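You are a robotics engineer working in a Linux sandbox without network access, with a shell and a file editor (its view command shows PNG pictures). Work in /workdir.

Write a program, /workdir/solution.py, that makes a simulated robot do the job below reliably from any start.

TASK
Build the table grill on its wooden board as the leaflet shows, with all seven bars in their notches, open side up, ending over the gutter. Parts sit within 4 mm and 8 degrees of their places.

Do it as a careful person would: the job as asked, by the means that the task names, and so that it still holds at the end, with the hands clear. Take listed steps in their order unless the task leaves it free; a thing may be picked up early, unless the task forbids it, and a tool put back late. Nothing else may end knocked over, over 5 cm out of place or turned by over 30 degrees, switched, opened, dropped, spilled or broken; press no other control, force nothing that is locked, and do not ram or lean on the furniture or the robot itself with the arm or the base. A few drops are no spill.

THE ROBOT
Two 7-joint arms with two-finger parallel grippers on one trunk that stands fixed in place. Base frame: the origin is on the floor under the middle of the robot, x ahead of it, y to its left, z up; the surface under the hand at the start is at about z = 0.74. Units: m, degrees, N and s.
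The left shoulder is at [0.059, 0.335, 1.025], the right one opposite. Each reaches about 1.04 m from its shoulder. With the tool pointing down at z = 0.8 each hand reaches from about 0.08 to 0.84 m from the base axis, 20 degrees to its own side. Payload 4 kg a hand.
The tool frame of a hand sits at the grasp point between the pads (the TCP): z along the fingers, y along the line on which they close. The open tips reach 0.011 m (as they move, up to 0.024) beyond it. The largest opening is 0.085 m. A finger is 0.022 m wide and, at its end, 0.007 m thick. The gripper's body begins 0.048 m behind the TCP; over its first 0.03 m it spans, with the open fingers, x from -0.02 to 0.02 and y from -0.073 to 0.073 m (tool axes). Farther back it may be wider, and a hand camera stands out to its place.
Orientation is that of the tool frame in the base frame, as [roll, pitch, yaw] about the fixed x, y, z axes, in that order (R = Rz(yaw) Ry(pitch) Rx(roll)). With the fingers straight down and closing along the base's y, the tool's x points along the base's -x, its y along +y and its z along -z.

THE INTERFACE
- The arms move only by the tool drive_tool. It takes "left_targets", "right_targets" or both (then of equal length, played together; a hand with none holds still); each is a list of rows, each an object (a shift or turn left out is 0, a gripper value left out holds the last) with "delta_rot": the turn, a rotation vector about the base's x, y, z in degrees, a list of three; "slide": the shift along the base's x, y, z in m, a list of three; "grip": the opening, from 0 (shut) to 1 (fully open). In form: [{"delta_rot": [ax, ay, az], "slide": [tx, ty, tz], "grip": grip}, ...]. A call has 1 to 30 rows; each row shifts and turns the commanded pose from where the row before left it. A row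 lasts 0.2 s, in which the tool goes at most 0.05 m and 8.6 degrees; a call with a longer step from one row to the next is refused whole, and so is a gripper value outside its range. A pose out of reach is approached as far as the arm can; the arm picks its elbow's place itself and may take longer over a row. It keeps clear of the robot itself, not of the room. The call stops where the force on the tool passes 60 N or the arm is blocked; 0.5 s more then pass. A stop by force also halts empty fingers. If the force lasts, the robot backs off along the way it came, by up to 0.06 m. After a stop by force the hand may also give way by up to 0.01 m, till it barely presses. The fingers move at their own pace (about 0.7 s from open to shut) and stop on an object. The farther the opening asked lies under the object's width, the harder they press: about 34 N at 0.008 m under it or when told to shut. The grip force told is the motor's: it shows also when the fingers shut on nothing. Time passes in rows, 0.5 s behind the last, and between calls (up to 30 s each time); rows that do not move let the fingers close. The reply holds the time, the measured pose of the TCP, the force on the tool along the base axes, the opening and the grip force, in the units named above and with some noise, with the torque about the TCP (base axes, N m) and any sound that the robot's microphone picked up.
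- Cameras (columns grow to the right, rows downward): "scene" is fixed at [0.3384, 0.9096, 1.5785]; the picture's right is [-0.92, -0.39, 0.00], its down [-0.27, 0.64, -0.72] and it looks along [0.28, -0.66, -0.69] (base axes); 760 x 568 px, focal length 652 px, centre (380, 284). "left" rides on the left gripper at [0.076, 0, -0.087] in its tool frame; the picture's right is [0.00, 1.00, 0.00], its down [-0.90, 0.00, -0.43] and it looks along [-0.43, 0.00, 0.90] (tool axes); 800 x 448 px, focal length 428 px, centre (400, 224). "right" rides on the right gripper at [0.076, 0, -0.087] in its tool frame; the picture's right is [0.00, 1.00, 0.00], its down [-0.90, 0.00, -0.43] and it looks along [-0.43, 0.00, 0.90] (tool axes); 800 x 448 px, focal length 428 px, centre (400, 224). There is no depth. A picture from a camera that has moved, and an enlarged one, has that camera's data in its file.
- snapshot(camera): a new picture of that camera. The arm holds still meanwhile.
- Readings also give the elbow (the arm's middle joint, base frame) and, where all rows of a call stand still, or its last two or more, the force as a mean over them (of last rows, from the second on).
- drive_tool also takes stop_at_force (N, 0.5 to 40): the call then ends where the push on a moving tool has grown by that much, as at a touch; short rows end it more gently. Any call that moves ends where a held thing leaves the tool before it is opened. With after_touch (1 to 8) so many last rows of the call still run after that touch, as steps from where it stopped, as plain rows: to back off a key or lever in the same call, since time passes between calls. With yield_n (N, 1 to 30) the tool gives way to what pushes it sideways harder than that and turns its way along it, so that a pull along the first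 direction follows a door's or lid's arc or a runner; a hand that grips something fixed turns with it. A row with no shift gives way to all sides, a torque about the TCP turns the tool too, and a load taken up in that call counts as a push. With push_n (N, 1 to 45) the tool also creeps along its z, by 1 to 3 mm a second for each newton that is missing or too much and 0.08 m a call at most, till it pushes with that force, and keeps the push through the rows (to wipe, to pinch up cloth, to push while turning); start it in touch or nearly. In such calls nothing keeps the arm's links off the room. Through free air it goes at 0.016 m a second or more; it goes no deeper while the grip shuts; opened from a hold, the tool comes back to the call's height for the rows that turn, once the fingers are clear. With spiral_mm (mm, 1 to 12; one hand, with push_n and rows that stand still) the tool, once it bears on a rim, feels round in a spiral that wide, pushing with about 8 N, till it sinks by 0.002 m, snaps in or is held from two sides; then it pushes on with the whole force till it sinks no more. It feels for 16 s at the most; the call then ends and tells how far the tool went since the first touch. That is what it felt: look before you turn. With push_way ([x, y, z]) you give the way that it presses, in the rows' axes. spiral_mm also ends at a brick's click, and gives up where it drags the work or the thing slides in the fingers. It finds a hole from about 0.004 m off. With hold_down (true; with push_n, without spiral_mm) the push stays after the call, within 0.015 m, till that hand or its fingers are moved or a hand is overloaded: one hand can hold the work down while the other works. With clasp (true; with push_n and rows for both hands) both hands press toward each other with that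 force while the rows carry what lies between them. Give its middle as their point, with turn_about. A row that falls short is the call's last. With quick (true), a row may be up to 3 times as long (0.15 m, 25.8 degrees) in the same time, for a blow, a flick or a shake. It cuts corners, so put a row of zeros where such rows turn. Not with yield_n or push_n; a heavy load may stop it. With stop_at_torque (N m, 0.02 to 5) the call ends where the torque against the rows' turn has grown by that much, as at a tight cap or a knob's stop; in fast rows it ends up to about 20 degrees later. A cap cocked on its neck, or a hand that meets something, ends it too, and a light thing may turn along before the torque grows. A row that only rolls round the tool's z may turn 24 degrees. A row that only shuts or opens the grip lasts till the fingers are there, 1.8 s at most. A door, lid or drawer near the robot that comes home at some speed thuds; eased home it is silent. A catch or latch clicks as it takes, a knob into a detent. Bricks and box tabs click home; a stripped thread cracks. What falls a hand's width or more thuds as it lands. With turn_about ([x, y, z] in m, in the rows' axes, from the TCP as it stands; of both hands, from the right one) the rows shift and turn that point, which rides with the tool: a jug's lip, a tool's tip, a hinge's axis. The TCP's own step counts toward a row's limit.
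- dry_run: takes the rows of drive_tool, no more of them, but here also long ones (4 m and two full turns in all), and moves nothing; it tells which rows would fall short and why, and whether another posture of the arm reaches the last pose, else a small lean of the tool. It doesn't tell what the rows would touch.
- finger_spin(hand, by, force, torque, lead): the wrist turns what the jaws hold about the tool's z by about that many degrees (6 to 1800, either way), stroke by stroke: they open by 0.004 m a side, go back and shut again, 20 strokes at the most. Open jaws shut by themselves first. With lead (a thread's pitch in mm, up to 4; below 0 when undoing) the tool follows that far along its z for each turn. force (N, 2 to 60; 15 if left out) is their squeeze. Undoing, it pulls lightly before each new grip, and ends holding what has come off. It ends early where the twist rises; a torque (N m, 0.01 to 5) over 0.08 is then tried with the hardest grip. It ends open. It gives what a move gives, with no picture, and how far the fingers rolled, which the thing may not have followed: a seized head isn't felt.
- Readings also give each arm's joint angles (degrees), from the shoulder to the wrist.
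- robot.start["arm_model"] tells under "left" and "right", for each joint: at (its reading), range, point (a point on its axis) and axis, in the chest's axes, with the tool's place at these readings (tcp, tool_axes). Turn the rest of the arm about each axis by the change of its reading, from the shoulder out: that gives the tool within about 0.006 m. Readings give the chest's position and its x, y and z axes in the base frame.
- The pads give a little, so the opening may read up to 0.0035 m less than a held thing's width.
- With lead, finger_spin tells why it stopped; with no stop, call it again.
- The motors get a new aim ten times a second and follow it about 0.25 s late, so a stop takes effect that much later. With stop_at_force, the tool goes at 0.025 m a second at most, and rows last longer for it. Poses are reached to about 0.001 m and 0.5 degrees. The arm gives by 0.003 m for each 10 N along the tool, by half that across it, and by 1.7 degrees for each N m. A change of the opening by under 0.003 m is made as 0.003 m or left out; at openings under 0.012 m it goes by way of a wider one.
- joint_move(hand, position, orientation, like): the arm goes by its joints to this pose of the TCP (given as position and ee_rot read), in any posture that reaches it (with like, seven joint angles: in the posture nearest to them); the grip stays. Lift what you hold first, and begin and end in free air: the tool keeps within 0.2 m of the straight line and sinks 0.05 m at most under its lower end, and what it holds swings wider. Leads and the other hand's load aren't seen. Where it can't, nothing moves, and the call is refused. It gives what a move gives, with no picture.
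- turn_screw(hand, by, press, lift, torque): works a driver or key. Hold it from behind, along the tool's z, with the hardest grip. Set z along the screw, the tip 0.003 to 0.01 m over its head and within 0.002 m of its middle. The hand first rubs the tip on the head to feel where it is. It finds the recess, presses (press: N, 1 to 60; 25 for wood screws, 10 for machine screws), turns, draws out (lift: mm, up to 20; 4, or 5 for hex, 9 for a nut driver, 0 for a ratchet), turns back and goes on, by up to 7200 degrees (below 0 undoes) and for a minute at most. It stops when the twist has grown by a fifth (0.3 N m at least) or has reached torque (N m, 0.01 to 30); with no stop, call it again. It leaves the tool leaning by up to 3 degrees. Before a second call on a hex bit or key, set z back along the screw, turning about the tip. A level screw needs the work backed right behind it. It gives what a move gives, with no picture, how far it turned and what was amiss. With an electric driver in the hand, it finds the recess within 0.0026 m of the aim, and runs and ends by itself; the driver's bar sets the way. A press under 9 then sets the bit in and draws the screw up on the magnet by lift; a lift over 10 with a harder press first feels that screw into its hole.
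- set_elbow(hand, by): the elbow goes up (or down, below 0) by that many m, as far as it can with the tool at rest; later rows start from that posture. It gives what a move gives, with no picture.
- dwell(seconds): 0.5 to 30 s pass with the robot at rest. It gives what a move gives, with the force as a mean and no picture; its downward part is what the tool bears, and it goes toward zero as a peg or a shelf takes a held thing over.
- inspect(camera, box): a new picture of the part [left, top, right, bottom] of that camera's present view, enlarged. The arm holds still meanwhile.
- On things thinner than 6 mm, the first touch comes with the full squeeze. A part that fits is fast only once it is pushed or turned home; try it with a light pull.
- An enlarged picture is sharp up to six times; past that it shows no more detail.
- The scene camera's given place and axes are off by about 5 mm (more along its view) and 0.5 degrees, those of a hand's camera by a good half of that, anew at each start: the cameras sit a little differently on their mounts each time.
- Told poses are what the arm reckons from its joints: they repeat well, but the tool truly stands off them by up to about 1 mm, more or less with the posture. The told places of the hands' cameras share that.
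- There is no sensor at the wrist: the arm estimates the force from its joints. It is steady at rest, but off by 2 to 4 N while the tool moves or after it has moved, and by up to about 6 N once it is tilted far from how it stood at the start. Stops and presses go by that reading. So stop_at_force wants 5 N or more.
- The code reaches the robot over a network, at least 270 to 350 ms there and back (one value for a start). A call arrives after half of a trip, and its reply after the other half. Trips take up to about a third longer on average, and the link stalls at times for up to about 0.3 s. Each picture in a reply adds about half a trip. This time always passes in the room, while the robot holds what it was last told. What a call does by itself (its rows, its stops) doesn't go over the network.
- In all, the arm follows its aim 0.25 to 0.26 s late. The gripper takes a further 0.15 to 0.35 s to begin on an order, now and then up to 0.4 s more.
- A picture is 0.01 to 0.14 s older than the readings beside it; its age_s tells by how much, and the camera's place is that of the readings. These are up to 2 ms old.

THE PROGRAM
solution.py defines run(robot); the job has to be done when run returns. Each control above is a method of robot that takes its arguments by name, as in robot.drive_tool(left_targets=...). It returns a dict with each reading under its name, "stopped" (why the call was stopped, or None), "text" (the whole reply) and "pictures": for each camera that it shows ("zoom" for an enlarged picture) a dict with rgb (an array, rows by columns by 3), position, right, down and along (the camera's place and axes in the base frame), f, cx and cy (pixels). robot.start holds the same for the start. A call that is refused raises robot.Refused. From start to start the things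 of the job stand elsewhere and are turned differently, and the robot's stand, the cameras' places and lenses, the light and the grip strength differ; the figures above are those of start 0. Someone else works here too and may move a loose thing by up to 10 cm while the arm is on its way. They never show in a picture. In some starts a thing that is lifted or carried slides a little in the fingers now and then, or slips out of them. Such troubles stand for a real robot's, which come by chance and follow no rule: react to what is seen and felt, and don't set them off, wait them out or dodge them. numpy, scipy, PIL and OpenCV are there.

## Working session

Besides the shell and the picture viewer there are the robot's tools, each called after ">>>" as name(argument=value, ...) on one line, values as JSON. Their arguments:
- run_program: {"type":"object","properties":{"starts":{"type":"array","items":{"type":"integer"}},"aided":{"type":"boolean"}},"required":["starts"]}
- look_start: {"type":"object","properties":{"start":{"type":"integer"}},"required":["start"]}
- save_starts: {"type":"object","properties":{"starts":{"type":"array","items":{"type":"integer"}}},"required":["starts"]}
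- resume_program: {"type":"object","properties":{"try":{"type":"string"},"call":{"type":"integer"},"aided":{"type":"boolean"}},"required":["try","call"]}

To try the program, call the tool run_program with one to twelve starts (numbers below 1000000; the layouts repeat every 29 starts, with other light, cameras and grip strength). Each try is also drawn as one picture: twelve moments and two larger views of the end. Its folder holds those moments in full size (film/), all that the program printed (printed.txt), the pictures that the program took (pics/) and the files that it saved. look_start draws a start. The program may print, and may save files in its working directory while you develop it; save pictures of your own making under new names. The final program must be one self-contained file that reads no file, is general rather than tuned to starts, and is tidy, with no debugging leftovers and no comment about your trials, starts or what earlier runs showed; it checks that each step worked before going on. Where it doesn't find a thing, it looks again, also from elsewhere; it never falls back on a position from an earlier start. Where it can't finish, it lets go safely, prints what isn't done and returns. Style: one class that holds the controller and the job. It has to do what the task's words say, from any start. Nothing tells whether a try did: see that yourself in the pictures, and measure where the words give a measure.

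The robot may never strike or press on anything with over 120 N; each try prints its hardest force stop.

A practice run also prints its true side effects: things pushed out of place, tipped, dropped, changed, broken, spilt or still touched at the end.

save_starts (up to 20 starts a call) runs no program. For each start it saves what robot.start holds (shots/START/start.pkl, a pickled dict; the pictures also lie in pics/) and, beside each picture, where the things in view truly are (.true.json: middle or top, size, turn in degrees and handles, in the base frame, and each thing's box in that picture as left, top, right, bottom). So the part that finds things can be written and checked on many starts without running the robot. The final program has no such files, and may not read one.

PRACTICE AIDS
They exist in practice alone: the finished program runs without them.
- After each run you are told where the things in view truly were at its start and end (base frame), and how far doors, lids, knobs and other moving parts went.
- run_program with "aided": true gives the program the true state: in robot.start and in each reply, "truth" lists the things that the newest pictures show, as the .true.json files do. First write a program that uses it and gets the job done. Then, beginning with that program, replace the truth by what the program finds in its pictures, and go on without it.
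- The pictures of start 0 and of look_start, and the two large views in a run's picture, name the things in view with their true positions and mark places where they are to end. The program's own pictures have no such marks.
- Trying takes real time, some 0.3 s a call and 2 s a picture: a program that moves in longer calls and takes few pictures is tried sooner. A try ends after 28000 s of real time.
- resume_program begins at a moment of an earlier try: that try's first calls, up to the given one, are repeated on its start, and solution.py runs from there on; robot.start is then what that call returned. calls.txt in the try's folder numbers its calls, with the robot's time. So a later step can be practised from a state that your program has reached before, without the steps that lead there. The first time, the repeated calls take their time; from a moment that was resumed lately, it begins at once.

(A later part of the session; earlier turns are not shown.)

```bash
cd /workdir; cat src/p5_job.py
```

```text
# ---------------------------------------------------------------- the job

STEPS = dict(leg=4, pan=1, ember=1, gutter=1, rail=2, bar=7)
SEATS = dict(leg=[shift(x * MM, y * MM, 0.044) for x, y in HOLES], pan=[shift(z=0.064)], ember=[shift(z=0.003)],
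             gutter=[shift(0, -0.0946, 0.027)], rail=[shift(0, y, 0.03) for y in (0.048, -0.048)],
             bar=[shift(x * MM, -0.009, 0.056) @ turn("z", 90) for x in NOTCHES])
ENTRY = dict(leg=0.012, pan=0.012, ember=0.005, gutter=0.012, rail=0.012, bar=0.009)
PLAY = dict(leg=(1, 1), pan=(1.5, 1.5), ember=(2, 2), gutter=(3, 1), rail=(1.5, 1), bar=(0, 1.5))
ENDS = dict(leg=box(0, 0, 0, 0, -32, 0), pan=box(-105, 105, -60, 60, 0, 0), ember=box(-85, 85, -42, 42, 0, 0),
            gutter=box(-111, 111, -13, 13, 0, 0), rail=box(-123, 123, 0, 0, 8, 8), bar=box(-60, 60, -4, 4, 0, 0))
ENDS = {kind: points * MM for kind, points in ENDS.items()}
# Pictures hardly tell which side of the gutter is open. Its pinch by the wall does: these are tried, setback by setback.
GUTTER_ROLLS = (0, 0, 0, 90, -90, 0, 180, 90, -90, 0, 90, -90)


class Trouble(Exception):
    """A step did not work as planned."""


class GrillBuilder:
    """Drives the two arms and builds the grill."""

    def __init__(self, robot):
        self.robot, self.state = robot, robot.start
        self.mounts = {hand: MOUNT for hand in HANDS}
        self.things, self.area, self.falls, self.toured = [], None, {}, False
        self.parked, self.hold, self.skew, self.setbacks = set(), None, LEVEL, 0

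    # ------------------------------------------------------------ moving

    def tool(self, hand):
        angles = self.state[hand + "_ee_rot"]
        return frame(self.state[hand + "_position"], Rotation.from_euler("xyz", angles, degrees=True).as_matrix())

    def opening(self, hand):
        return self.state[hand + "_opening"] / MM

    def joints(self, hand):
        return self.state[hand + "_joint angles"]

    def posture(self, hand):
        return to_posture(hand, self.tool(hand), self.joints(hand)[6])

    def drive(self, paths, opening=None, **options):
        """Leads the hands through their poses. With options that ask for a stop at a touch, tells if it came."""
        rows = {hand: rows_along(self.tool(hand), path) for hand, path in paths.items()}
        count = max(map(len, rows.values())) + 1
        for own in rows.values():
            own += [dict(slide=[0, 0, 0]) for _ in range(count - len(own))]
            if opening is not None:
                own[0]["grip"] = min(opening / 85, 1)
        for first in range(0, count, 30):
            self.state = self.robot.drive_tool(**{hand + "_targets": own[first:first + 30] for hand, own in rows.items()},
                                               **options)
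            stopped = self.state["stopped"]
            if stopped and "left the tool" in stopped:
                self.state = self.robot.dwell(seconds=1)
            if self.hold and self.opening(self.hold.hand) < 1.3:
                self.lose_hold()
                raise Trouble("the fingers are empty")
            if stopped and not options:
                raise Trouble(stopped)
            if stopped:
                return True
        return False

    def off(self, hand, goal):
        """How far the tool is from a pose: in mm, with a degree counted as 2 mm."""
        here = self.tool(hand)
        return max(np.linalg.norm((goal - here)[:3, 3]) / MM, 2 * np.linalg.norm(rotation_between(here, goal)))

    def move(self, hand, goal, step=0.02, opening=None, **options):
        """A straight move."""
        path = between(self.posture(hand), to_posture(hand, goal, self.joints(hand)[6]), step, 5.0)
        return self.drive({hand: path}, opening, **options)

    def settle(self, hand, goal):
        """Takes out what is left between the tool and a near pose, as far as the arm's fineness allows."""
        for _ in range(3):
            here = self.tool(hand)
            slide, spin = (goal - here)[:3, 3], rotation_between(here, goal)
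            slide, spin = slide * (np.abs(slide) > (0.55 * MM, 0.55 * MM, 0.8 * MM)), spin * (np.abs(spin) > 0.4)
            if not slide.any() and not spin.any():
                break
            self.move(hand, frame(here[:3, 3] + slide, twist(np.r_[slide, spin * DEG])[:3, :3] @ here[:3, :3]), 0.005)
        if self.off(hand, goal) > 4:
            raise Trouble(f"the {hand} hand does not get to its place")

    def stroke(self, hand, height, step, **options):
        """Goes straight up or down to this height."""
        return self.move(hand, shift(z=height - self.tool(hand)[2, 3]) @ self.tool(hand), step, **options)

    def grip(self, hand, opening):
        self.drive({hand: []}, opening)

    def route(self, hand, goal, opening=None, hold=None):
        """The lowest way up, across and down that keeps the hand clear of all things.

        What it holds is kept clear as well, wherever along its length the fingers have caught it.
        """
        start, end = self.posture(hand), to_posture(hand, goal)
        obstacles = self.others(hold and hold.part)
        shapes = [(gripper_shape(round(each)), LEVEL) for each in {self.opening(hand), opening} - {None}]
        if hold:
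            solid = SOLIDS[hold.part.kind]
            shapes += [(solid, hold.held @ shift(0.8 * way * solid.high[0], 0, -0.01)) for way in (-1, 1)]
        for height in np.arange(min(start[2], end[2]), 1.3, 0.015):
            a, b = (np.r_[ends[:2], max(height, ends[2]), ends[3:]] for ends in (start, end))
            across = [within_reach(hand, pose) for pose in between(a, b, 0.035, 7.0)]
            if all(lowest(shape, pose @ held) > TABLE + 0.025
                   and all(gap(shape, pose @ held, SOLIDS[thing.kind], thing.pose, 0.025) >= 0.025 for thing in obstacles)
                   for pose in [from_posture(a)] + across for shape, held in shapes):
                break
        up, down = ([within_reach(hand, pose) for pose in between(*ends, 0.025)] if abs(ends[0][2] - ends[1][2]) > MM else []
                    for ends in ((start, a), (b, end)))
        return up + across + down

    def travel(self, hand, goal, opening=None, hold=None):
        """Goes to a pose over everything on the table, with the part that the hand holds."""
        self.parked.discard(hand)
        goal = within_reach(hand, goal)
        for attempt in range(3):
            if attempt == 2 or self.wrist_flipped(hand):
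                self.unwind(hand)
            self.drive({hand: self.route(hand, goal, opening, hold)}, opening)
            self.raise_elbow(hand)
            if self.off(hand, goal) < 6:
                return
        raise Trouble(f"the {hand} hand does not get to its place")

    def raise_elbow(self, hand):
        """Brings an elbow that has wandered to one side back to the top."""
        way = unit(wrist_of(hand, self.tool(hand)))
        elbow = self.state[hand + "_elbow"] - SHOULDER[hand]
        elbow -= (elbow @ way) * way
        if np.linalg.norm(elbow) > 0.1 and unit(elbow) @ unit(UP - way[2] * way) < np.cos(35 * DEG):
            self.robot.set_elbow(hand=hand, by=0.2)
            self.drive({hand: []})

    def wrist_flipped(self, hand):
        return abs(self.joints(hand)[4]) > 90 and self.joints(hand)[5] < 0

    def unwind(self, hand):
        """Takes the hand up, and the arm by its joints back to an easy posture."""
        self.move(hand, within_reach(hand, shift(z=max(1.08 - self.tool(hand)[2, 3], 0)) @ self.tool(hand)))
        self.state = self.robot.joint_move(hand=hand, position=[0.5, 0.33 * SIDE[hand], 1.1], orientation=[180, 0, 0],
                                           like=[0, 30, 0, 60, 0, 90, 0])

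    def park(self, hand):
        """Takes the hand aside, to where its camera watches the grill."""
        if hand not in self.parked:
            middle, side = self.one("board").pose[:3, 3], SIDE[hand]
            eye = (max(middle[0] - 0.1, 0.52), side * max(0.38, side * middle[1] + 0.45), TABLE + 0.46)
            self.travel(hand, aimed(eye, middle + 0.08 * UP, (0, side, 0)), 85)
            self.parked.add(hand)

    # ------------------------------------------------------------ looking

    def view_of(self, hand, picture):
        view = make_view(picture, self.tool(hand) @ self.mounts[hand])
        view.hand, view.tool, view.opening = hand, self.tool(hand), self.opening(hand)
        view.blockers = [(gripper_shape(round(self.opening(each)), each != hand), self.tool(each)) for each in HANDS]
        return view

    def look(self, hand):
        return self.view_of(hand, self.robot.snapshot(camera=hand)["pictures"][hand])

    def watch(self, hand):
        """An enlarged view of the grill from the parked hand."""
        return self.view_of(hand, self.robot.inspect(camera=hand, box=[200, 112, 600, 336])["pictures"]["zoom"])

    def one(self, kind):
        return next((thing for thing in self.things if thing.kind == kind), None)

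    def others(self, *things):
        return [other for other in self.things if all(other is not thing for thing in things)]

    def fit_fingers(self, views):
        """Finds how each camera sits on its hand, from where it sees the finger pads."""
        for hand in HANDS:
            pads = LEVEL
            for search in (True, False):
                terms = [(view, shape, lambda x, seen=inverse(MOUNT) @ pads: seen @ twist(x), [(cover, view.tool @ pads)])
                         for view in views if view.hand == hand for shape, cover in [pads_shape(round(view.opening, 1))]]
                bare = [(SimpleNamespace(**{**vars(view), "blockers": [], "eye": view.tool @ MOUNT}), *rest)
                        for view, *rest in terms]
                pads = pads @ twist(fit(bare, spread(4, 3, 4, 0.2, 0.15, 0.2), search))
            self.mounts[hand] = inverse(pads) @ MOUNT
        for view in views:
            view.eye = view.tool @ self.mounts[view.hand]

    def fit_skews(self, views, things):
        """Turns each camera about its fingertips until all views agree on where these things are."""
        def skew(x, hand):
            first = 3 * HANDS.index(hand)
            return twist(np.r_[0, 0, 0, x[first:first + 3]])

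        def place(x, k):
            return things[k].pose @ twist((x[6 + 3 * k], x[7 + 3 * k], 0, 0, 0, x[8 + 3 * k]))

        terms = [(view, SHAPES[thing.kind],
                  lambda x, view=view, k=k: inverse(view.tool @ skew(x, view.hand) @ self.mounts[view.hand]) @ place(x, k),
                  outlines(self.others(thing))) for view in views for k, thing in enumerate(things)]
        x = fit(terms, np.r_[np.full(6, 0.4 * DEG), np.tile((2 * MM, 2 * MM, DEG), len(things))], False)
        for hand in HANDS:
            self.mounts[hand] = skew(x, hand) @ self.mounts[hand]
        for view in views:
            view.eye = view.tool @ self.mounts[view.hand]

    def tour(self):
        """Pictures of the whole table from above, from other places after each setback."""
        views = []
        self.parked.clear()
        for hand in filter(self.wrist_flipped, HANDS):
            self.unwind(hand)
        back, aside = ((0, 0), (0, 0), (0.05, 0.09), (0.05, -0.09))[self.setbacks % 4]
        for far, left, right in ((0, 0.42, -0.14), (1, 0.42, -0.12), (1, 0.14, -0.42), (0, 0.14, -0.42)):
            x, lean = (0.72, -32) if far else (0.59, 0)
            goals = {hand: from_posture(np.array((x - back, y + aside, 1.055, 0, lean, 180)))
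                     for hand, y in zip(HANDS, (left, right))}
            self.drive({hand: self.route(hand, goal, 85) for hand, goal in goals.items()}, 85)
            for hand in HANDS:
                self.raise_elbow(hand)
            views += [self.look(hand) for hand in HANDS]
        return views

    def refit(self, views, thing, sigma, search=True):
        """Fits a thing again near its known pose; sigma holds along and about the base's axes."""
        return fit_pose(views, SHAPES[thing.kind], thing.pose, sigma, outlines(self.others(thing)),
                        frame(middle_of(thing.kind, thing.pose)), search)

    def survey(self):
        """Finds the grill as far as it is built, and all the things that lie around it."""
        views, first, self.toured = [], not self.toured, True
        if first:
            views = [self.view_of(hand, self.robot.start["pictures"][hand]) for hand in HANDS]
            self.drive({hand: [] for hand in HANDS}, 20)
            narrow = [self.look(hand) for hand in HANDS]
        views += self.tour()
        if first:
            self.fit_fingers(views + narrow)
        for view in views:
            view.clues = clue_maps(view)
        self.find_grill(views)
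        fallen = [part for part in self.loose() if part.fallen]
        self.things = self.others(*fallen)
        for part in fallen:
            self.falls[part.kind] = middle_of(part.kind, part.pose)
            self.hunt(part.kind, self.falls[part.kind])
        known = self.grill() + [part for part in self.loose() if part.fallen]
        earlier, self.things = self.others(*known), known
        for kinds in (("pan", "leaflet"), ("ember", "gutter", "block", "full_rack" if self.lacking("rail") else "rack"),
                      ("rail", "bar", "leg")):
            wanted = {kind: self.lacking(kind) for kind in kinds}
            self.things = self.things + find(views, wanted, self.things, earlier=earlier)
            self.find_racked_rails(views)
        for thing in self.others(*known):
            thing.pose = self.refit(views, thing, spread(1.5, 1.5, yaw=0.7), False).pose
        if self.area is None:
            self.area = table_area(views, self.things)
        for kind in STEPS:
            for place in (self.one("board").pose[:3, 3], self.falls.get(kind)):
                if self.lacking(kind) and place is not None and not first:
                    self.hunt(kind, place)
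        if any(map(self.lacking, STEPS)) and self.setbacks < 3:
            raise Trouble("a part is missing")

    def hunt(self, kind, place):
        """Looks from four sides for a part that has fallen near this place."""
        ground = relief(self.things, *(middle + CELL * np.arange(-25, 26) for middle in place[:2]))
        place = np.r_[place[:2], min(ground.mean(), TABLE + 0.12)]
        hand, views = HANDS[int(place[1] < 0)], []
        self.park(OTHER[hand])
        for bearing in np.arange(0, 360, 90) + 30 * self.setbacks:
            way = turn("yz", (24, bearing))[:3, :3] @ -UP
            self.travel(hand, viewpoint(hand, place, 0.34, way, self.tool(hand)), 85)
            views.append(self.look(hand))
        seats = self.free_seats(kind) if kind == self.to_do()[0] else []
        seen = find_fallen(views, kind, self.things, place, [self.seat_pose(kind, seat) for seat in seats],
                           [GUTTER_ROLLS[self.setbacks]] * (kind == "gutter"))
        if seen.quality > 0.42 and seen.evidence > 20:
            part = thing_at(kind, seen.pose)
< truncated lines 285-383 >
...(self, hand, part, seat, lengthwise, skew=None):
        """Sees that a part lies in its seat; else it counts as fallen. Gives the fit."""
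        part.pose, part.seat, part.fallen = self.seat_pose(part.kind, seat), None, True
        seen = self.gauge(hand, part, [spread(lengthwise, 1.5, 1, 1, 1, 1)], part.pose, False, skew)
        part.pose = seen.pose
        if seen.quality < 0.38 or not self.sits(part, seat, 0.0033):
            raise Trouble(f"the {part.kind} does not lie in its seat")
        self.take_as_seated(part, seat)
        return seen

    def check_bars(self):
        """Looks at all the bars once more, from above."""
        middle = self.seat_pose("bar", 3)[:3, 3]
        hand = HANDS[int(middle[1] < 0)]
        self.park(OTHER[hand])
        for part in sorted((thing for thing in self.things if thing.kind == "bar"), key=lambda bar: bar.seat):
            if part.seat % 4 == 0:
                self.travel(hand, viewpoint(hand, self.seat_pose("bar", part.seat + 1)[:3, 3], 0.27, -UP, self.tool(hand)), 85)
            if self.check_seat(hand, part, part.seat, 5).weakest < 0.18:
                part.seat, part.fallen = None, True
                raise Trouble("a bar does not end over the gutter")

    def ways_to_seat(self, kind, pose, things):
        leans = (0, -6, 6) if kind == "rail" else (0,)
        places = [(abs(lean) / 5, pose @ shift(z=0.012) @ turn("x", lean) @ shift(z=-0.012)) for lean in leans]
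        return [ways_to_put(hand, kind, places, things) for hand in HANDS]

    def plan_fetch(self, part, puts, later, bound):
        """The easiest way to lay a part on a free spot from which, with the later things built, it goes to its seat."""
        things, best = self.others(part), None
        takes = [ways_to_take(hand, part, things, 0.7 * self.setbacks) for hand in HANDS]
        for spot in itertools.islice(free_spots(part, things + later, self.area), 16):
            there = thing_at(part.kind, spot)
            onward = plan_move(there, [ways_to_take(hand, there, things + later) for hand in HANDS], puts, things + later, bound)
            plan = onward and plan_move(part, takes, [ways_to_put(hand, part.kind, [(0, spot)], things) for hand in HANDS],
                                        things, bound - onward.cost)
            if plan:
                best, bound, plan.seat = plan, plan.cost + onward.cost, None
                if onward.cost < 3:
                    break
        return best

    def plan_ahead(self):
        """A way to fetch a part that would be hard to get at once the fire pan stands on its legs."""
        pan = thing_at("pan", self.seat_pose("pan", 0))
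        later = [pan, thing_at("gutter", pan.pose @ SEATS["gutter"][0])]
        for part in self.loose("gutter") + self.loose("ember") + self.loose("bar"):
            if part.fetched or gap(SOLIDS[part.kind], part.pose, SOLIDS["board"], self.one("board").pose, 0.2) >= 0.2:
                continue
            part.fetched, built = True, later[:2 if part.kind == "bar" else 1]
            things = self.others(part, self.one("pan"))
            puts = self.ways_to_seat(part.kind, pan.pose @ SEATS[part.kind][STEPS[part.kind] // 2], built)
            hemmed = plan_move(part, [ways_to_take(hand, part, things + built) for hand in HANDS], puts, things + built, 20)
            if not hemmed or hemmed.cost > 3:
                plan = self.plan_fetch(part, puts, built, hemmed.cost - 1 if hemmed else 20)
                if plan:
                    return plan
        return None

    def choose(self, kind):
        """How to go on with a part of this kind: which one, with which hands and grasps, to its seat or nearer to it."""
        plan = self.plan_ahead() if kind == "pan" else None
        if plan:
            return plan
        seat = self.free_seats(kind)[0]
        pose = self.seat_pose(kind, seat)
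        parts = sorted(self.loose(kind), key=lambda thing: np.linalg.norm((thing.pose - pose)[:2, 3]))
        parts = [part for part in parts if part.fallen and any(
            gap(SOLIDS[kind], part.pose, SOLIDS[thing.kind], thing.pose) < 0.005 for thing in self.grill())] or parts
        ways = [(part, self.ways_to_seat(kind, pose, self.others(part))) for part in parts]
        for part, puts in ways:
            if not plan or plan.cost > 3:
                takes = [ways_to_take(hand, part, self.others(part), 0.7 * self.setbacks) for hand in HANDS]
                plan = plan_move(part, takes, puts, self.others(part), plan.cost if plan else 20) or plan
        if plan:
            plan.seat, plan.symmetry = seat, inverse(pose) @ plan.put.pose
        for part, puts in ways:
            if not plan or plan.seat is not None and plan.cost > 7:
                plan = self.plan_fetch(part, puts, [], plan.cost - 2 if plan else 25) or plan
        if not plan:
            raise Trouble(f"no {kind} can be found and reached")
        return plan

    # ------------------------------------------------------------ handling a part

    def check_hold(self, hold=None):
        hold = hold or self.hold
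        if not max(hold.width - 4, 1.3) < self.opening(hold.hand) < hold.width + 3:
            raise Trouble(f"the {self.hold.part.kind} is not between the fingers")

    def bring(self, pose):
        """Carries the held part to this pose."""
        self.travel(self.hold.hand, pose @ inverse(self.hold.held), hold=self.hold)
        self.check_hold()

    def size_up(self, part, take):
        """Looks at the whole part, and then from above the grasp; checks and corrects the part's pose."""
        hand, wide = take.hand, max(take.opening, 45)
        rise = next((z for z in np.arange(0.07, 0.2, 0.01) if room_for(shift(z=z) @ take.tool, wide, self.things) >= 0.012), 0.2)
        whole = viewpoint(hand, middle_of(part.kind, part.pose), 0.24 if part.kind == "leg" else 0.31, -UP, take.tool)
        views = []
        for pose, opening in ((whole, 85), (shift(z=rise) @ take.tool, wide)):
            self.travel(hand, pose, opening)
            views.append(self.look(hand))
        upright = part.kind == "leg" and abs(part.pose[2, 2]) > 0.9
        askew = spread(z=1.5, roll=1.5, pitch=1.5) * part.fallen
        seen = self.refit(views, part, spread(2.5, 2.5, yaw=0 if upright else 1.5) + askew)
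        if seen.quality < 0.42 or seen.weakest < 0.2:
            raise Trouble(f"the {part.kind} is not where it was")
        part.pose = seen.pose
        if part.kind == "bar" and self.falls and not part.fallen:
            part.fallen = best_side(views, "bar", part.pose, self.others(part)).pose[:3, 2] @ part.pose[:3, 2] < 0.9
            if part.fallen:
                raise Trouble("the bar lies on another side")

    def pick(self, part, take):
        hand, grasp = take.hand, inverse(part.pose) @ take.tool
        self.park(OTHER[hand])
        self.size_up(part, take)
        goal = part.pose @ grasp
        self.grip(hand, take.opening)
        for rise in (0.04, 0):
            if self.move(hand, within_reach(hand, shift(z=rise) @ goal), 0.005, stop_at_force=10):
                part.fallen = True
                raise Trouble(f"the hand met something on its way to the {part.kind}")
        self.settle(hand, goal)
        self.hold = SimpleNamespace(**vars(take), part=part, origin=goal @ take.held)
        self.grip(hand, 0)
        self.check_hold()
        self.move(hand, within_reach(hand, shift(z=0.03) @ self.tool(hand)), 0.008)
        self.check_hold()

    def lose_hold(self):
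        """Notes that the held part has left the hand, and about where."""
        hold, self.hold = self.hold, None
        hold.part.pose, hold.part.fallen = self.tool(hold.hand) @ hold.held, True

    def let_go(self, opening):
        hand = self.hold.hand
        self.lose_hold()
        self.grip(hand, opening)
        self.move(hand, within_reach(hand, shift(z=0.06) @ self.tool(hand)), 0.01)

    def set_down(self, pose, opening):
        """Lowers the held part to this pose until it touches, and lets go of it."""
        hold = self.hold
        self.bring(shift(z=0.03) @ pose)
        self.move(hold.hand, shift(z=-0.003) @ pose @ inverse(hold.held), 0.003, stop_at_force=7)
        self.let_go(opening)

    def receive(self, put):
        """Closes the other hand on the held part, with the grasp that it needs."""
        hold, hand = self.hold, put.hand
        part, tool = hold.part, self.tool(hold.hand)
        part.pose = tool @ hold.held
        self.travel(hand, part.pose @ inverse(put.held) @ shift(z=-0.08), max(put.width + 24, 45))
        seen = fit_pose([self.look(hand), self.look(hold.hand)], SHAPES[part.kind], part.pose, spread(3, 2, 3, 2, 4, 1.5),
                        pivot=tool @ shift(z=0.015))
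        if seen.quality < 0.35:
            raise Trouble(f"the {part.kind} has shifted in the fingers")
        goal = seen.pose @ inverse(put.held)
        self.move(hand, goal @ shift(z=-0.04), opening=put.width + 24)
        if self.move(hand, goal, 0.005, stop_at_force=8):
            raise Trouble(f"the hand met something on its way to the {part.kind}")
        self.settle(hand, goal)
        self.grip(hand, 0)
        self.check_hold(put)
        self.hold = SimpleNamespace(**vars(put), part=part, origin=None)

    def hand_over(self, meeting, put):
        self.bring(meeting)
        try:
            self.receive(put)
        finally:
            idle = OTHER[self.hold.hand] if self.hold else put.hand
            self.grip(idle, min(self.opening(idle) + 14, 85))
            self.move(idle, self.tool(idle) @ shift(z=-0.07), 0.01)
            self.park(idle)

    def spot_for(self, hold):
        """A pose on the table at which the held part can be left."""
        part, things = hold.part, self.others(hold.part)
        part.pose = frame(self.tool(hold.hand)[:3, 3], DOWN) @ hold.held
        for spot in itertools.islice(free_spots(part, things, self.area), 60):
            tools = spot @ SYMMETRIES[part.kind] @ inverse(hold.held)
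            for tool in tools[strain(hold.hand, tools) < 2]:
                if room_for(tool, hold.width + 12, things) > 0.005 and lowest(gripper_shape(round(hold.width)), tool) > TABLE:
                    return tool @ hold.held
        raise Trouble(f"there is no room for the {part.kind}")

    def back_off(self):
        """Sets down a part that is still held, and takes both hands up."""
        hold = self.hold
        if hold:
            opening = max(hold.opening, self.opening(hold.hand) + 6)
            if hold.origin is not None and self.off(hold.hand, hold.origin @ inverse(hold.held)) < 5:
                self.let_go(opening)
            else:
                hold.width = self.opening(hold.hand)
                self.set_down(self.spot_for(hold) if hold.origin is None or hold.part.fallen else hold.origin, opening)
        for hand in HANDS:
            if self.tool(hand)[2, 3] < TABLE + 0.22:
                self.move(hand, within_reach(hand, shift(z=0.06) @ self.tool(hand)), 0.01)

    def measure(self, plan, sigma, fresh=False):
        """Measures the held part; gives the tool's pose that would put it in its seat."""
        hold, part, tool = self.hold, plan.part, self.tool(self.hold.hand)
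        self.check_hold()
        part.pose = tool @ hold.held
        seen = self.gauge(hold.hand, part, [sigma, spread(5, 0.4, 5, 1.5, 8, 1)], tool @ shift(z=0.015), True,
                          None if fresh else self.skew)
        if seen.quality < 0.2:
            raise Trouble(f"the {part.kind} has shifted in the fingers")
        hold.held, part.pose, self.skew = inverse(tool) @ seen.skew @ seen.pose, seen.pose, seen.skew
        return seen.skew @ self.seat_pose(part.kind, plan.seat) @ plan.symmetry @ inverse(hold.held)

    def place(self, plan):
        hand, part = self.hold.hand, plan.part
        seat = self.seat_pose(part.kind, plan.seat)
        aside = shift(*seat[:3, 1] * (-0.003 if part.kind == "gutter" else 0))
        self.bring(shift(z=0.05) @ aside @ seat @ plan.symmetry)
        for nudge in np.array(((0, 0), (0, 0), (1, 0), (-1, 0), (0, 1), (0, -1))) * PLAY[part.kind] * MM:
            goal = aside @ self.measure(plan, spread(1.2, 0.4, 1, 1.5, 1.5, 0.7), True)
            if self.move(hand, shift(z=ENTRY[part.kind] + 0.003) @ goal, 0.005, stop_at_force=10):
                raise Trouble(f"the {part.kind} met something on its way to the seat")
            goal = shift(*seat[:3, :2] @ nudge) @ self.measure(plan, spread(0.7, 0.3, 0.5, 1, 0.7, 0.5))
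            self.settle(hand, shift(z=self.tool(hand)[2, 3] - goal[2, 3]) @ goal)
            self.stroke(hand, goal[2, 3] - 0.003, 0.002, stop_at_force=7)
            goal = self.measure(plan, spread(0.7, 0.3, 0.7, 1, 1.8, 0.5))
            if self.sits(part, plan.seat, 0.0032):
                break
            self.stroke(hand, goal[2, 3] + 0.05, 0.01)
        else:
            raise Trouble(f"the {part.kind} does not go into its seat")
        self.let_go(plan.put.opening)
        self.check_seat(hand, part, plan.seat, 1.5, self.skew)

    def carry_out(self, plan):
        self.pick(plan.part, plan.take)
        if plan.meeting is not None:
            self.hand_over(plan.meeting, plan.put)
        if plan.seat is None:
            self.set_down(plan.put.pose, plan.put.opening)
            plan.part.pose, plan.part.fallen = plan.put.pose, False
        else:
            self.place(plan)

    def to_do(self):
        """The parts that are not in their seats yet, in the leaflet's order."""
        seated = [thing.kind for thing in self.grill()]
        return [kind for kind, count in STEPS.items() for _ in range(count - seated.count(kind))]

    def finish(self):
        """Lets go of whatever is still held, takes the hands aside and tells what is left to do."""
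        with suppress(Trouble, self.robot.Refused):
            self.back_off()
        with suppress(Trouble, self.robot.Refused):
            if self.hold:
                self.stroke(self.hold.hand, TABLE, 0.005, stop_at_force=7)
                self.let_go(self.opening(self.hold.hand) + 12)
        for hand in HANDS if self.things else ():
            with suppress(Trouble, self.robot.Refused):
                self.park(hand)
        if self.to_do():
            print("not done:", ", ".join(self.to_do()))

    def run(self):
        least = len(self.to_do())
        while self.setbacks < len(GUTTER_ROLLS):
            try:
                self.back_off()
                self.survey()
                while self.to_do():
                    self.carry_out(self.choose(self.to_do()[0]))
                    if len(self.to_do()) < least:
                        least, self.setbacks = len(self.to_do()), 0
                if self.setbacks < 3:
                    self.check_bars()
                break
            except (Trouble, self.robot.Refused):
                self.setbacks += 1
        self.finish()


def run(robot):
    GrillBuilder(robot).run()
```

```bash
cd /workdir; sed -n 283,385p src/p5_job.py
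```

```text
        if seen.quality > 0.42 and seen.evidence > 20:
            part = thing_at(kind, seen.pose)
            part.fallen = True
            self.things.append(part)
            for seat in seats:
                if self.sits(part, seat, 0.0025):
                    self.take_as_seated(part, seat)

    def lacking(self, kind):
        return STEPS.get(kind, 1) - sum(thing.kind == kind for thing in self.things)

    def find_grill(self, views):
        """Checks that the grill stands where it stood, or else finds it by its board or its pan."""
        kind, height = ("board", 0.0) if "pan" in self.to_do() else ("pan", SEATS["pan"][0][2, 3])
        base = self.one(kind)
        seen = base and self.refit(views, base, spread(3, 3, yaw=1.5))
        if not seen or seen.quality < 0.4:
            found = find(views, {kind: 1}, [], height)
            if not found:
                raise Trouble(f"the grill's {kind} is not to be seen")
            seen = found[0]
            if kind == "board" and seen.pose[0, 1] < 0:
                seen.pose = seen.pose @ turn("z", 180)
        if not base:
            self.things = [seen]
            self.fit_skews(views, self.things)
            seen.pose = self.refit(views, seen, spread(1.5, 1.5, yaw=0.7), False).pose
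            return
        motion = seen.pose @ inverse(base.pose)
        for thing in self.grill():
            thing.pose = motion @ thing.pose

    def find_racked_rails(self, views):
        rack = self.one("full_rack")
        if rack:
            rack.kind = "rack"
            rails = [thing_at("rail", rack.pose @ shift(0, y, 0.008)) for y in (0.024, -0.024)]
            for rail in rails:
                seen = fit_pose(views, SHAPES["rail"], rail.pose, spread(3, 1, yaw=0.4), outlines(self.things))
                rail.pose, rail.score = seen.pose, seen.quality
            rails.sort(key=lambda rail: -rail.score)
            self.things += [rail for rail in rails[:self.lacking("rail")] if rail.score > max(0.3, 0.6 * rails[0].score)]

    # ------------------------------------------------------------ the grill

    def base_for(self, kind):
        return self.one("board" if kind in ("leg", "pan") else "pan")

    def seat_pose(self, kind, seat):
        return self.base_for(kind).pose @ SEATS[kind][seat]

    def grill(self):
        return [thing for thing in self.things if thing.kind == "board" or thing.seat is not None]

    def gauge(self, hand, part, sigmas, pivot, held, skew=None):
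        """Measures a part against the grill with both cameras, and puts the grill where this hand finds it.

        What is left of the hand's error comes as skew; that of an earlier gauge near by may be given.
        """
        views = [self.look(hand), self.watch(OTHER[hand])]
        known = LEVEL if skew is None else skew
        views[0].eye = inverse(known) @ views[0].eye
        bases = outlines(thing for thing in self.grill() if thing.kind in ("board", "pan") and thing is not part)
        seen = fit_on_grill(views, bases, SHAPES[part.kind], inverse(known) @ part.pose if held else part.pose, sigmas,
                            pivot, outlines(self.others(part)), held, skew is None)
        if seen.base_quality < 0.3:
            raise Trouble("the grill is not where it was")
        back = known @ inverse(seen.error)
        level = frame(carry(back, pivot[:3, 3]) * (1, 1, 0)) @ turn("z", heading(back)) @ frame(-pivot[:3, 3] * (1, 1, 0))
        for thing in self.grill():
            thing.pose = level @ thing.pose
        seen.pose, seen.skew = level @ seen.pose, back @ inverse(level)
        return seen

    def loose(self, kind=None):
        return [thing for thing in self.things if thing.kind in STEPS and thing.seat is None and kind in (None, thing.kind)]

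    def free_seats(self, kind):
        """The free seats for this kind in the order of filling; for the legs the farthest one first."""
        seats = set(range(STEPS[kind])) - {thing.seat for thing in self.things if thing.kind == kind}
        return sorted(seats, key=lambda seat: -np.linalg.norm(self.seat_pose(kind, seat)[:2, 3]) if kind == "leg" else seat)

    def sits(self, part, seat, slack):
        """Whether a part is down in this seat, with none of its ends off by more than the slack (m).

        The gutter may lie anywhere between its stops.
        """
        ends, offset = ENDS[part.kind], inverse(self.seat_pose(part.kind, seat)) @ part.pose
        gaps = min((carry(offset, ends) - carry(symmetry, ends) for symmetry in SYMMETRIES[part.kind]), key=np.linalg.norm)
        gaps[:, 0] *= 0.6 if part.kind == "gutter" else 1
        return max(np.linalg.norm(gaps[:, :2], axis=1).max(), 0.8 * np.abs(gaps[:, 2]).max(), 1.3 * gaps[:, 2].mean()) < slack

    def take_as_seated(self, part, seat):
        """Counts a part to the grill. The fire pan keeps the play with which it stands on its legs."""
        pose = self.seat_pose(part.kind, seat)
        if part.kind == "pan":
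            offset = inverse(pose) @ part.pose
            pose = pose @ shift(*offset[:2, 3]) @ turn("z", heading(offset))
        part.pose, part.seat, part.fallen = pose, seat, False

    def check_seat(self, hand, part, seat, lengthwise, skew=None):
        """Sees that a part lies in its seat; else it counts as fallen. Gives the fit."""
        part.pose, part.seat, part.fallen = self.seat_pose(part.kind, seat), None, True
```

```bash
cd /workdir; ./build.sh; cat build.sh; wc solution.py; cat tmp/debug.py | head -120
```

```text
1930 solution.py
#!/bin/bash
# build.sh [final | extra.py]
cd /workdir
if [ "$1" = final ]; then cat src/p*.py > solution.py; else cat src/p*.py tmp/debug.py $1 > solution.py; fi
python3 -m py_compile solution.py && wc -l solution.py
  1930  13383 106291 solution.py


# ================= development only
import pickle, time, traceback, functools
_log = open('log.txt', 'w'); _B = [None]; _n = [0]; _depth = [0]
np.set_printoptions(suppress=True, linewidth=200, precision=2)
def L(*a):
    print('%6.1f' % _B[0].state['clock'], ' ' * _depth[0], *a, file=_log, flush=True)
def F(T): return '[%.1f %.1f %.1f|%.1f %.1f %.1f]' % (*(T[:3, 3] * 1000), *Rotation.from_matrix(T[:3, :3]).as_euler('xyz', degrees=True))
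def X6(x): return '(%.1f %.1f %.1f|%.1f %.1f %.1f)' % (*(x[:3] * 1000), *np.degrees(x[3:6]))
def _overlay(view, items, name):
    im = (255 * (view.rgb / 255.) ** 0.7).astype(np.uint8).copy()
    for shape, pose, blockers, col in items:
        P = inverse(view.eye) @ pose; idx, n, w = visible_edges(view, shape, P, blockers)
        px = np.rint(project(view, carry(P, shape.points[idx]))).astype(int)
        im[px[:, 1], px[:, 0]] = col
    cv2.imwrite(name, im[..., ::-1], [cv2.IMWRITE_JPEG_QUALITY, 92])
_truths = []; _quiet = []
_NAMES = dict(board='grill board', leg='grill leg', pan='fire pan', ember='ember pan', gutter='gutter', rail='notched', bar='channel bar')
def _true(kind, pose):
    if not _truths or kind not in _NAMES: return ''
    P = carry(pose, SHAPES[kind].hull); c = carry(pose, (SHAPES[kind].low + SHAPES[kind].high) / 2)
    T = [t for _, ts in _truths[-2:] for t in ts if _NAMES[kind] in t['name']]
    if not T: return 'TRUE?'
    t = min(T, key=lambda t: np.linalg.norm(t['centre'] - c))
    return 'TRUE(%.0f %.0f %.0f h%.0f)' % (*(1000 * (t['centre'] - c)), 1000 * (np.ptp(t['foot_top_z']) - np.ptp(P[:, 2])))
class _Spy:
    def __init__(s, robot): s.r = robot
    def __getattr__(s, k):
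        f = getattr(s.r, k)
        if k not in ('snapshot', 'inspect'): return f
        def g(**a):
            r = f(**a)
            if r.get('truth'): _truths.append((_B[0].state['clock'], r['truth']))
            return r
        return g
_fit_pose = fit_pose
def fit_pose(views, shape, pose, sigma, blockers=(), pivot=None, search=True):
    r = _fit_pose(views, shape, pose, sigma, blockers, pivot, search)
    if len(views) <= 3 and _B[0] and not _quiet:
        _n[0] += 1; kind = [k for k, s in SHAPES.items() if s is shape][0]
        L('fit#%d' % _n[0], kind, 'q %.2f w %.2f' % (r.quality, r.weakest), X6(r.step), F(r.pose), _true(kind, r.pose))
        for k, v in enumerate(views):
            _overlay(v, [(SHAPES[t.kind], t.pose, outlines([o for o in _B[0].things if o is not t]), (0, 200, 255)) for t in _B[0].things if t.kind in ('board', 'pan') and t.kind != kind] + [(shape, r.pose, blockers, (0, 255, 0))], 'f%03d_%d.jpg' % (_n[0], k))
    return r
_fit_on_grill = fit_on_grill
def fit_on_grill(views, bases, shape, pose, sigma, pivot, blockers, held, fresh):
    r = _fit_on_grill(views, bases, shape, pose, sigma, pivot, blockers, held, fresh)
    _n[0] += 1; name = lambda sh: [k for k, s in SHAPES.items() if s is sh][0]
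    L('fit#%d' % _n[0], name(shape), 'held' if held else 'free', 'q %.2f w %.2f base %.2f' % (r.quality, r.weakest, r.base_quality), X6(r.step), _true(name(shape), r.pose), 'own', X6(r.step[6:]), 'far', X6(r.step[12:]), '%.1f' % (r.step[18] * 1000), F(r.pose))
    for k, (v, e) in enumerate(zip(views, (r.error, r.far_error))):
        w = SimpleNamespace(**vars(v)); w.eye = e @ v.eye
        _overlay(w, [(b, p, [(shape, r.pose)] + [o for o in blockers if o[1] is not p], (0, 200, 255)) for b, p in bases] + [(shape, r.pose, blockers, (0, 255, 0))], 'f%03d_%d.jpg' % (_n[0], k))
    pickle.dump(dict(views=[dict(rgb=v.rgb, f=v.f, cx=v.centre[0] + .5, cy=v.centre[1] + .5, eye=v.eye, tool=v.tool, hand=v.hand, opening=v.opening, other=v.blockers[0][1] if v.hand == 'right' else v.blockers[1][1]) for v in views], bases=[(name(b), p) for b, p in bases], kind=name(shape), pose=pose, sigma=sigma, pivot=pivot, blockers=[(name(b), p) for b, p in blockers], held=held, fresh=fresh), open('g%03d.pkl' % _n[0], 'wb'))
    return r
def _wrap(name, after=None, before=None):
    f = getattr(GrillBuilder, name, None)
    if f is None: return
    def g(self, *a, **k):
        _B[0] = self
        if before: before(self, *a, **k)
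        _depth[0] += 1; t = time.process_time()
        try: r = f(self, *a, **k)
        except Trouble as e:
            if not getattr(e, 'seen', 0): e.seen = 1; L('TROUBLE in', name, ':', e); print('%.0f' % self.state['clock'], 'TROUBLE', name, str(e)[:110])
            raise
        finally: _depth[0] -= 1
        self.cpu = time.process_time() - t
        if after: after(self, r, *a, **k)
        return r
    setattr(GrillBuilder, name, g)
def _drive(s, r, paths, opening=None, **o):
    for h, p in paths.items():
        e = '' if not p else 'n%d err %s' % (len(p), X6(np.r_[(s.tool(h) - p[-1])[:3, 3], DEG * rotation_between(p[-1], s.tool(h))]))
        L('drive', h[0], F(s.tool(h)), e, 'w %.1f' % s.opening(h), 'F', np.array(s.state[h + '_force']), *o.values(), ('STOP ' + s.state['stopped'][:(16 if 'as was asked' in s.state['stopped'] else 300)]) if r else '', ('q %s' % np.round(s.state[h + '_joint angles']).astype(int)) if len(p) > 8 else '', 'SHORT:' + s.state['text'][:300] if 'short' in s.state['text'] else '', [l for l in s.state['text'].split('\n') if 'sound' in l.lower() or 'hear' in l.lower()] or '')
_wrap('drive', _drive)
for _m in ('check_hold', 'gauge', 'settle', 'travel', 'find_grill'): _wrap(_m)
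def _things(s, r=None, *a, **k):
    for t in s.things: L('  thing', t.kind, F(t.pose), t.seat, '%.2f' % getattr(t, 'score', 0))
    L('mounts', [F(m @ inverse(MOUNT)) for m in s.mounts.values()], 'cpu %.1f' % s.cpu)
for _m in ('first_survey', 'survey'): _wrap(_m, _things, lambda s, *a, **k: L('SURVEY'))
def _plan(s, p, *a, **k):
    L('PLAN', p.part.kind, 'cost %.1f seat' % p.cost, p.seat, 'part', F(p.part.pose), 'take', p.take.hand, F(p.take.tool), p.take.width, p.take.opening, 'put', p.put.hand, F(p.put.tool), p.put.opening, 'meet', p.meeting is not None and F(p.meeting), 'held', F(p.take.held), 'cpu %.1f' % s.cpu)
_wrap('choose', _plan, lambda s, kind: pickle.dump({k: v for k, v in vars(s).items() if k not in ('robot', 'state')}, open('c%04d.pkl' % s.state['clock'], 'wb')))
def _dump(v): return dict(rgb=v.rgb, f=v.f, cx=v.centre[0] + .5, cy=v.centre[1] + .5, eye=v.eye, tool=v.tool, hand=v.hand, opening=v.opening, other=v.blockers[0][1] if v.hand == 'right' else v.blockers[1][1])
_last = {}
_wrap('tour', lambda s, r: _last.update(views=r))
def _keep(s, r):
    _last['n'] = _last.get('n', 0) + 1
    pickle.dump(dict(views=[_dump(v) for v in _last['views']], things=s.things, area=s.area, mounts=s.mounts, truths=_truths[-8:]), open('s%02d.pkl' % _last['n'], 'wb'))
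_wrap('survey', _keep)
_wrap('anchor', lambda s, r, views, *a, **k: L('anchor q', r, F(s.one('board').pose), [F(inverse(v.tool) @ v.correction @ v.tool) for v in views]))
_wrap('measure', lambda s, r, plan, *a, **k: L('held', F(s.hold.held), 'goal', F(r) if r is not None else None))
_wrap('sits', lambda s, r, part, seat, slack: np.linalg.norm((s.seat_pose(part.kind, seat) - part.pose)[:3, 3]) < .02 and L('MISFIT', part.kind, r, F(inverse(s.seat_pose(part.kind, seat)) @ part.pose)))
_find_fallen = find_fallen
def find_fallen(views, kind, things, around, guesses, rolls):
    t = time.process_time(); r = _find_fallen(views, kind, things, around, guesses, rolls); _n[0] += 1
    msg = 'HUNT#%d %s ev %.0f q %.2f w %.2f %s %s' % (_n[0], kind, r.evidence, r.quality, r.weakest, F(r.pose), _true(kind, r.pose)); L(msg, 'around', around * 1000, 'cpu %.1f' % (time.process_time() - t))
    for k, v in enumerate(views): _overlay(v, [(SHAPES[kind], r.pose, outlines(things), (0, 255, 0))], 'f%03d_%d.jpg' % (_n[0], k))
    pickle.dump(dict(views=[_dump(v) for v in views], kind=kind, things=things, around=around, guesses=guesses, result=r, truths=_truths[-4:]), open('h%03d.pkl' % _n[0], 'wb'))
    return r
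_best_side = best_side
def best_side(views, *a):
    _quiet.append(1); r = _best_side(views, *a); _quiet.pop()
    if len(views) == 2:
        L('RIVAL', F(r.pose), '%.2f %.2f' % (r.quality, r.weakest))
    return r
def _drift(s, r, hand, p):
    d = inverse(s.tool(hand) @ MOUNT) @ frame(p['position'], np.array([p['right'], p['down'], p['along']]).T)
    if np.linalg.norm(d[:3, 3]) > 0.0028: L('DRIFT', hand, F(d), p.get('age_s'))
_wrap('view_of', _drift)
for _m in ('pick', 'place', 'park', 'back_off', 'set_down', 'hand_over', 'check_bars', 'hunt', 'finish', 'unwind'): _wrap(_m, None, lambda s, *a, _m=_m, **k: L(_m.upper()))
def run(robot):
    b = _B[0] = GrillBuilder(_Spy(robot))
    try: TEST(b) if 'TEST' in globals() else b.run()
    except Exception: traceback.print_exc(limit=-3); L(traceback.format_exc())
    print('end', b.state['clock'], 'seated', sum(t.seat is not None for t in b.things))
    pickle.dump(dict(things=b.things, mounts=b.mounts, area=b.area, truths=_truths), open('world.pkl', 'wb'))
```

```bash
cd /workdir; ./lg 023 92 545 760 170 | grep -v "drive" | head -70
```

```text
 546.9 SURVEY
 562.1 HUNT
 562.1 PARK
 580.6 HUNT#38 gutter ev 916 q 0.83 w 0.80 [620.4 259.8 752.7|89.6 0 -0.2] TRUE(1 1 0 h-0) around [620.35 246.86 740. ] cpu 5.2
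 580.6 PLAN gutter cost 5.4 seat 0 part [620.4 259.8 752.7|89.6 0 -0.2] take left [668.4 249.7 766|179.6 0 -0.2] 20 40 put right [519.7 25.1 866|-180 20 94.3] 14.5 meet [
 580.6 PICK
 580.6 PARK
 600.8 DRIFT left [0.6 -2.2 2.6|-0.2 0 0] 0.044
 600.8 fit#39 gutter q 0.77 w 0.71 (0 0.1 1|-0.6 0.3 0) [620.5 259.9 753.6|89 0.4 -0.2] TRUE(1 1 -1 h-2)
 613.9 HAND_OVER
 625.8 fit#40 gutter q 0.80 w 0.72 (-0.9 -0.1 -1|-0.4 0.7 0.5) [568.9 10.2 931.5|46.3 -15.1 -5.7] TRUE(3 -0 -0 h1)
 639.6 PARK
 643.7 PLACE
 648.6 fit#41 gutter held q 0.76 w 0.71 base 0.69 (0.4 -0.3 0.3|0 -0.6 0) TRUE(1 4 2 h-2)
 648.6 held [24.2 11.5 29.1|-180 19.4 0] goal [520.5 25.2 866.7|-180 19.4 94.4]
 653.3 fit#42 gutter held q 0.80 w 0.74 base 0.68 (0.3 0.1 0.1|-0.4 -0.3 0.1) TRUE(0 4 2 h-1)
 653.3 held [24.4 11.7 29.3|179.6 19.1 -0.1] goal [520.8 24.9 867.2|-179.6 19.1 94.4]
 660.9 fit#43 gutter held q 0.78 w 0.71 base 0.69 (-0.6 -0.2 -0.4|0 1.8 0.1) TRUE(0 4 3 h3)
 660.9 held [24.2 11.5 28.2|179.7 20.8 0] goal [520.9 25.8 866.3|-179.6 20.9 94.5]
 660.9 MISFIT gutter False [-0.6 -0.3 2.5|-0.1 -2.4 179.8]
 665.1 fit#44 gutter held q 0.74 w 0.66 base 0.69 (-0.7 -0.1 -0.4|-0.3 -0.4 0.2) TRUE(0 5 2 h5)
 665.1 held [23.4 11.5 27.9|179.3 20.4 0.1] goal [521.2 26.4 865.6|-179.1 20.5 94.8]
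 669.8 fit#45 gutter held q 0.78 w 0.69 base 0.68 (0.4 0 0.1|-0.1 0.1 0) TRUE(0 4 2 h5)
 669.8 held [23.8 11.5 28|179.2 20.6 0] goal [521 26.1 865.8|-179 20.6 94.7]
 676.1 fit#46 gutter held q 0.74 w 0.67 base 0.64 (0.2 0 0.1|0.2 1.7 -0.1) TRUE(1 3 2 h3)
 676.1 held [24.4 11.4 27.4|179.4 22.2 0] goal [521.1 26.3 865.8|-179.2 22.3 94.6]
 676.1 MISFIT gutter False [-2 0.5 2.8|-0.2 -2.3 180]
 680.3 fit#47 gutter held q 0.79 w 0.72 base 0.68 (-1 0 -0.5|-0.4 -0.7 0.3) TRUE(0 4 2 h6)
 680.3 held [23.1 11.6 27.1|179 21.5 0.1] goal [521.3 27.1 865.1|-178.8 21.6 94.8]
 685.1 fit#48 gutter held q 0.78 w 0.69 base 0.68 (-0.7 0 -0.4|-0.4 -0.9 0.2) TRUE(-1 5 1 h7)
 685.1 held [22.2 11.8 27|178.6 20.5 0.2] goal [521.2 27.6 864.4|-178.4 20.6 95]
 693.5 fit#49 gutter held q 0.76 w 0.70 base 0.67 (0.1 0 0.1|0.1 0.4 -0.1) TRUE(0 5 1 h9)
 693.5 held [22.4 11.7 27|178.7 21 0.1] goal [521.2 27.7 864.5|-178.5 21.1 94.9]
 693.5 MISFIT gutter False [2.2 0.3 4|0.1 -0.8 180]
 697.6 fit#50 gutter held q 0.79 w 0.69 base 0.67 (0.9 -0.1 0.6|-0.2 0.9 0.1) TRUE(-0 4 2 h6)
 697.6 held [23.4 11.7 27.1|178.4 21.9 0.1] goal [521.2 27.7 865.6|-178.3 21.9 95.1]
 702.2 fit#51 gutter held q 0.74 w 0.67 base 0.68 (-0.4 -0.1 -0.2|0.1 -0.8 -0.1) TRUE(0 5 3 h5)
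 702.2 held [22.9 11.6 27.2|178.5 21.1 0.1] goal [521 27.7 865.2|-178.3 21.1 95]
 709.5 fit#52 gutter held q 0.73 w 0.64 base 0.67 (-0.3 -0.1 -0.3|0.1 0.2 -0.1) TRUE(0 5 1 h10)
 709.5 held [22.6 11.4 26.8|178.7 21.4 0] goal [521.3 28 864.8|-178.5 21.4 94.8]
 709.5 MISFIT gutter False [-3.3 0.4 3.7|-0.2 -0.8 180]
 713.7 fit#53 gutter held q 0.77 w 0.70 base 0.69 (0 0 0|-0.2 0.6 0.3) TRUE(0 5 1 h8)
 713.7 held [22.7 11.6 26.6|178.4 22 0.2] goal [521.4 28.4 864.9|-178.2 22 95.2]
 718.3 fit#54 gutter held q 0.76 w 0.66 base 0.67 (0.1 0 0.1|0.1 -0.7 -0.1) TRUE(-0 4 2 h7)
 718.3 held [22.7 11.5 26.9|178.5 21.3 0.1] goal [521.2 27.9 864.9|-178.4 21.3 94.9]
 725.7 fit#55 gutter held q 0.79 w 0.69 base 0.68 (0.1 -0.2 0.3|0.4 0.7 -0.1) TRUE(1 5 2 h10)
 725.7 held [23 11.2 27|178.9 22 0.2] goal [521.5 28.2 865.2|-178.8 22.1 94.9]
 725.7 MISFIT gutter False [-1.1 0.6 3.1|0.1 -0.9 179.9]
 729.9 fit#56 gutter held q 0.76 w 0.65 base 0.69 (0.2 0 0.5|-0.2 0.5 0.1) TRUE(0 5 2 h7)
 729.9 held [23.4 11.2 27.2|178.7 22.5 0.2] goal [521.8 28 865.7|-178.5 22.7 95]
 734.6 fit#57 gutter held q 0.78 w 0.68 base 0.68 (-0.2 0.1 -0.1|-0.2 -0.4 0.1) TRUE(1 4 2 h7)
 734.6 held [23 11.4 27.3|178.4 22.2 0.2] goal [521.6 28.2 865.5|-178.3 22.2 95.1]
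 741 fit#58 gutter held q 0.74 w 0.66 base 0.67 (-0.3 -0.1 -0.2|0.1 0.7 -0.1) TRUE(0 5 2 h8)
 741 held [22.9 11.2 26.9|178.6 22.9 0.1] goal [521.7 28.7 865|-178.4 23 95.1]
 741 MISFIT gutter False [-0.5 -0.2 2.8|-0.6 -0.9 179.8]
 745.2 TROUBLE in place : the gutter does not go into its seat
 745.2 BACK_OFF
 745.2 TROUBLE in back_off : there is no room for the gutter
 745.2 BACK_OFF
 745.2 TROUBLE in back_off : there is no room for the gutter
 745.2 BACK_OFF
 745.2 TROUBLE in back_off : there is no room for the gutter
 745.2 BACK_OFF
 745.2 TROUBLE in back_off : there is no room for the gutter
 745.2 BACK_OFF
 745.2 TROUBLE in back_off : there is no room for the gutter
 745.2 BACK_OFF
 745.2 TROUBLE in back_off : there is no room for the gutter
 745.2 BACK_OFF
 745.2 TROUBLE in back_off : there is no room for the gutter
```

```bash
cd /workdir; ./lg 023 99 378 700 170 | grep -v "drive\|  thing" | head -50
```

```text
 378.1 TEST FLIP -90
 378.1 BACK_OFF
 380.4 SURVEY
 396.9 HUNT
 396.9 PARK
 415.9 HUNT#33 gutter ev 25 q 0.31 w 0.02 [729.8 101.5 739.8|0.5 0 90.6] TRUE(20 8 3 h6) around [750. 110. 740.] cpu 5
 415.9 PLAN gutter cost 3.2 seat 0 part [729.4 117.2 740|0 0 89.9] take left [741.2 127.9 773.5|180 30 89.9] 2.5 10.5 put left [485.9 132.3 864.5|-180 30 -89.3] 9.5 meet 
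 415.9 PICK
 415.9 PARK
 446.6 fit#34 gutter q 0.55 w 0.00 (0.2 0.6 0|0 0 0) [729.6 117.8 740|0 0 89.9] TRUE(20 -8 3 h6)
 446.6 TROUBLE in pick : the gutter is not where it was
 446.6 BACK_OFF
 449.8 SURVEY
 467.8 HUNT
 467.8 PARK
 518 HUNT#35 bar ev -100 q 0.40 w 0.10 [503.4 151.5 776.8|-22.1 31.5 96.5] TRUE(13 -180 -35 h-86) around [591.03 144.82 812.03] cpu 12.3
 518 TROUBLE in survey : a part is missing
 518 BACK_OFF
 518 SURVEY
 547.4 PLAN gutter cost 3.3 seat 0 part [728.2 118.4 740|0 0 89.7] take left [740.2 172 776|180 10 89.7] 2.5 15.5 put left [486.5 89.1 867|-180 10 -89.1] 14.5 meet False 
 547.4 PICK
 547.4 PARK
 573.7 fit#36 gutter q 0.50 w 0.00 (1.1 -0.5 0|0 0 0.1) [729.3 117.8 740|0 0 89.8] TRUE(21 -8 3 h6)
 573.7 TROUBLE in pick : the gutter is not where it was
 573.7 BACK_OFF
 577.2 SURVEY
 595.1 PLAN gutter cost 3.3 seat 0 part [729.7 117.1 740|0 0 90] take left [741.4 103.4 772.2|180 20 90] 2.5 10.5 put left [485.5 156.6 863.2|-180 20 -89.2] 9.5 meet Fals
 595.1 PICK
 595.1 PARK
 628.2 fit#37 gutter q 0.54 w 0.00 (0 0.7 0|0 0 -0.2) [729.7 117.8 740|0 0 89.8] TRUE(20 -8 3 h6)
 628.2 TROUBLE in pick : the gutter is not where it was
 628.2 BACK_OFF
 631.8 SURVEY
 648.7 PLAN gutter cost 3.4 seat 0 part [729.7 110.9 740|0 0 89.9] take left [741.5 120.1 770.9|180 30 89.9] 2.5 10.5 put left [485.7 133.9 861.9|-180 30 -89.2] 6.5 meet 
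 648.7 PICK
 648.7 PARK
 678.6 fit#38 gutter q 0.53 w 0.00 (-0.1 0.6 0|0 0 0) [729.6 111.5 740|0 0 89.9] TRUE(20 -2 3 h6)
 678.6 TROUBLE in pick : the gutter is not where it was
 678.6 BACK_OFF
 681.9 SURVEY
 698.3 PLAN gutter cost 4.1 seat 0 part [727.2 111.5 740|0 0 90.4] take left [739.1 98.8 775|180 20 90.4] 2.5 15.5 put left [485.5 155.5 866|-180 20 -89.1] 14.5 meet Fals
 698.3 PICK
 698.3 PARK
```

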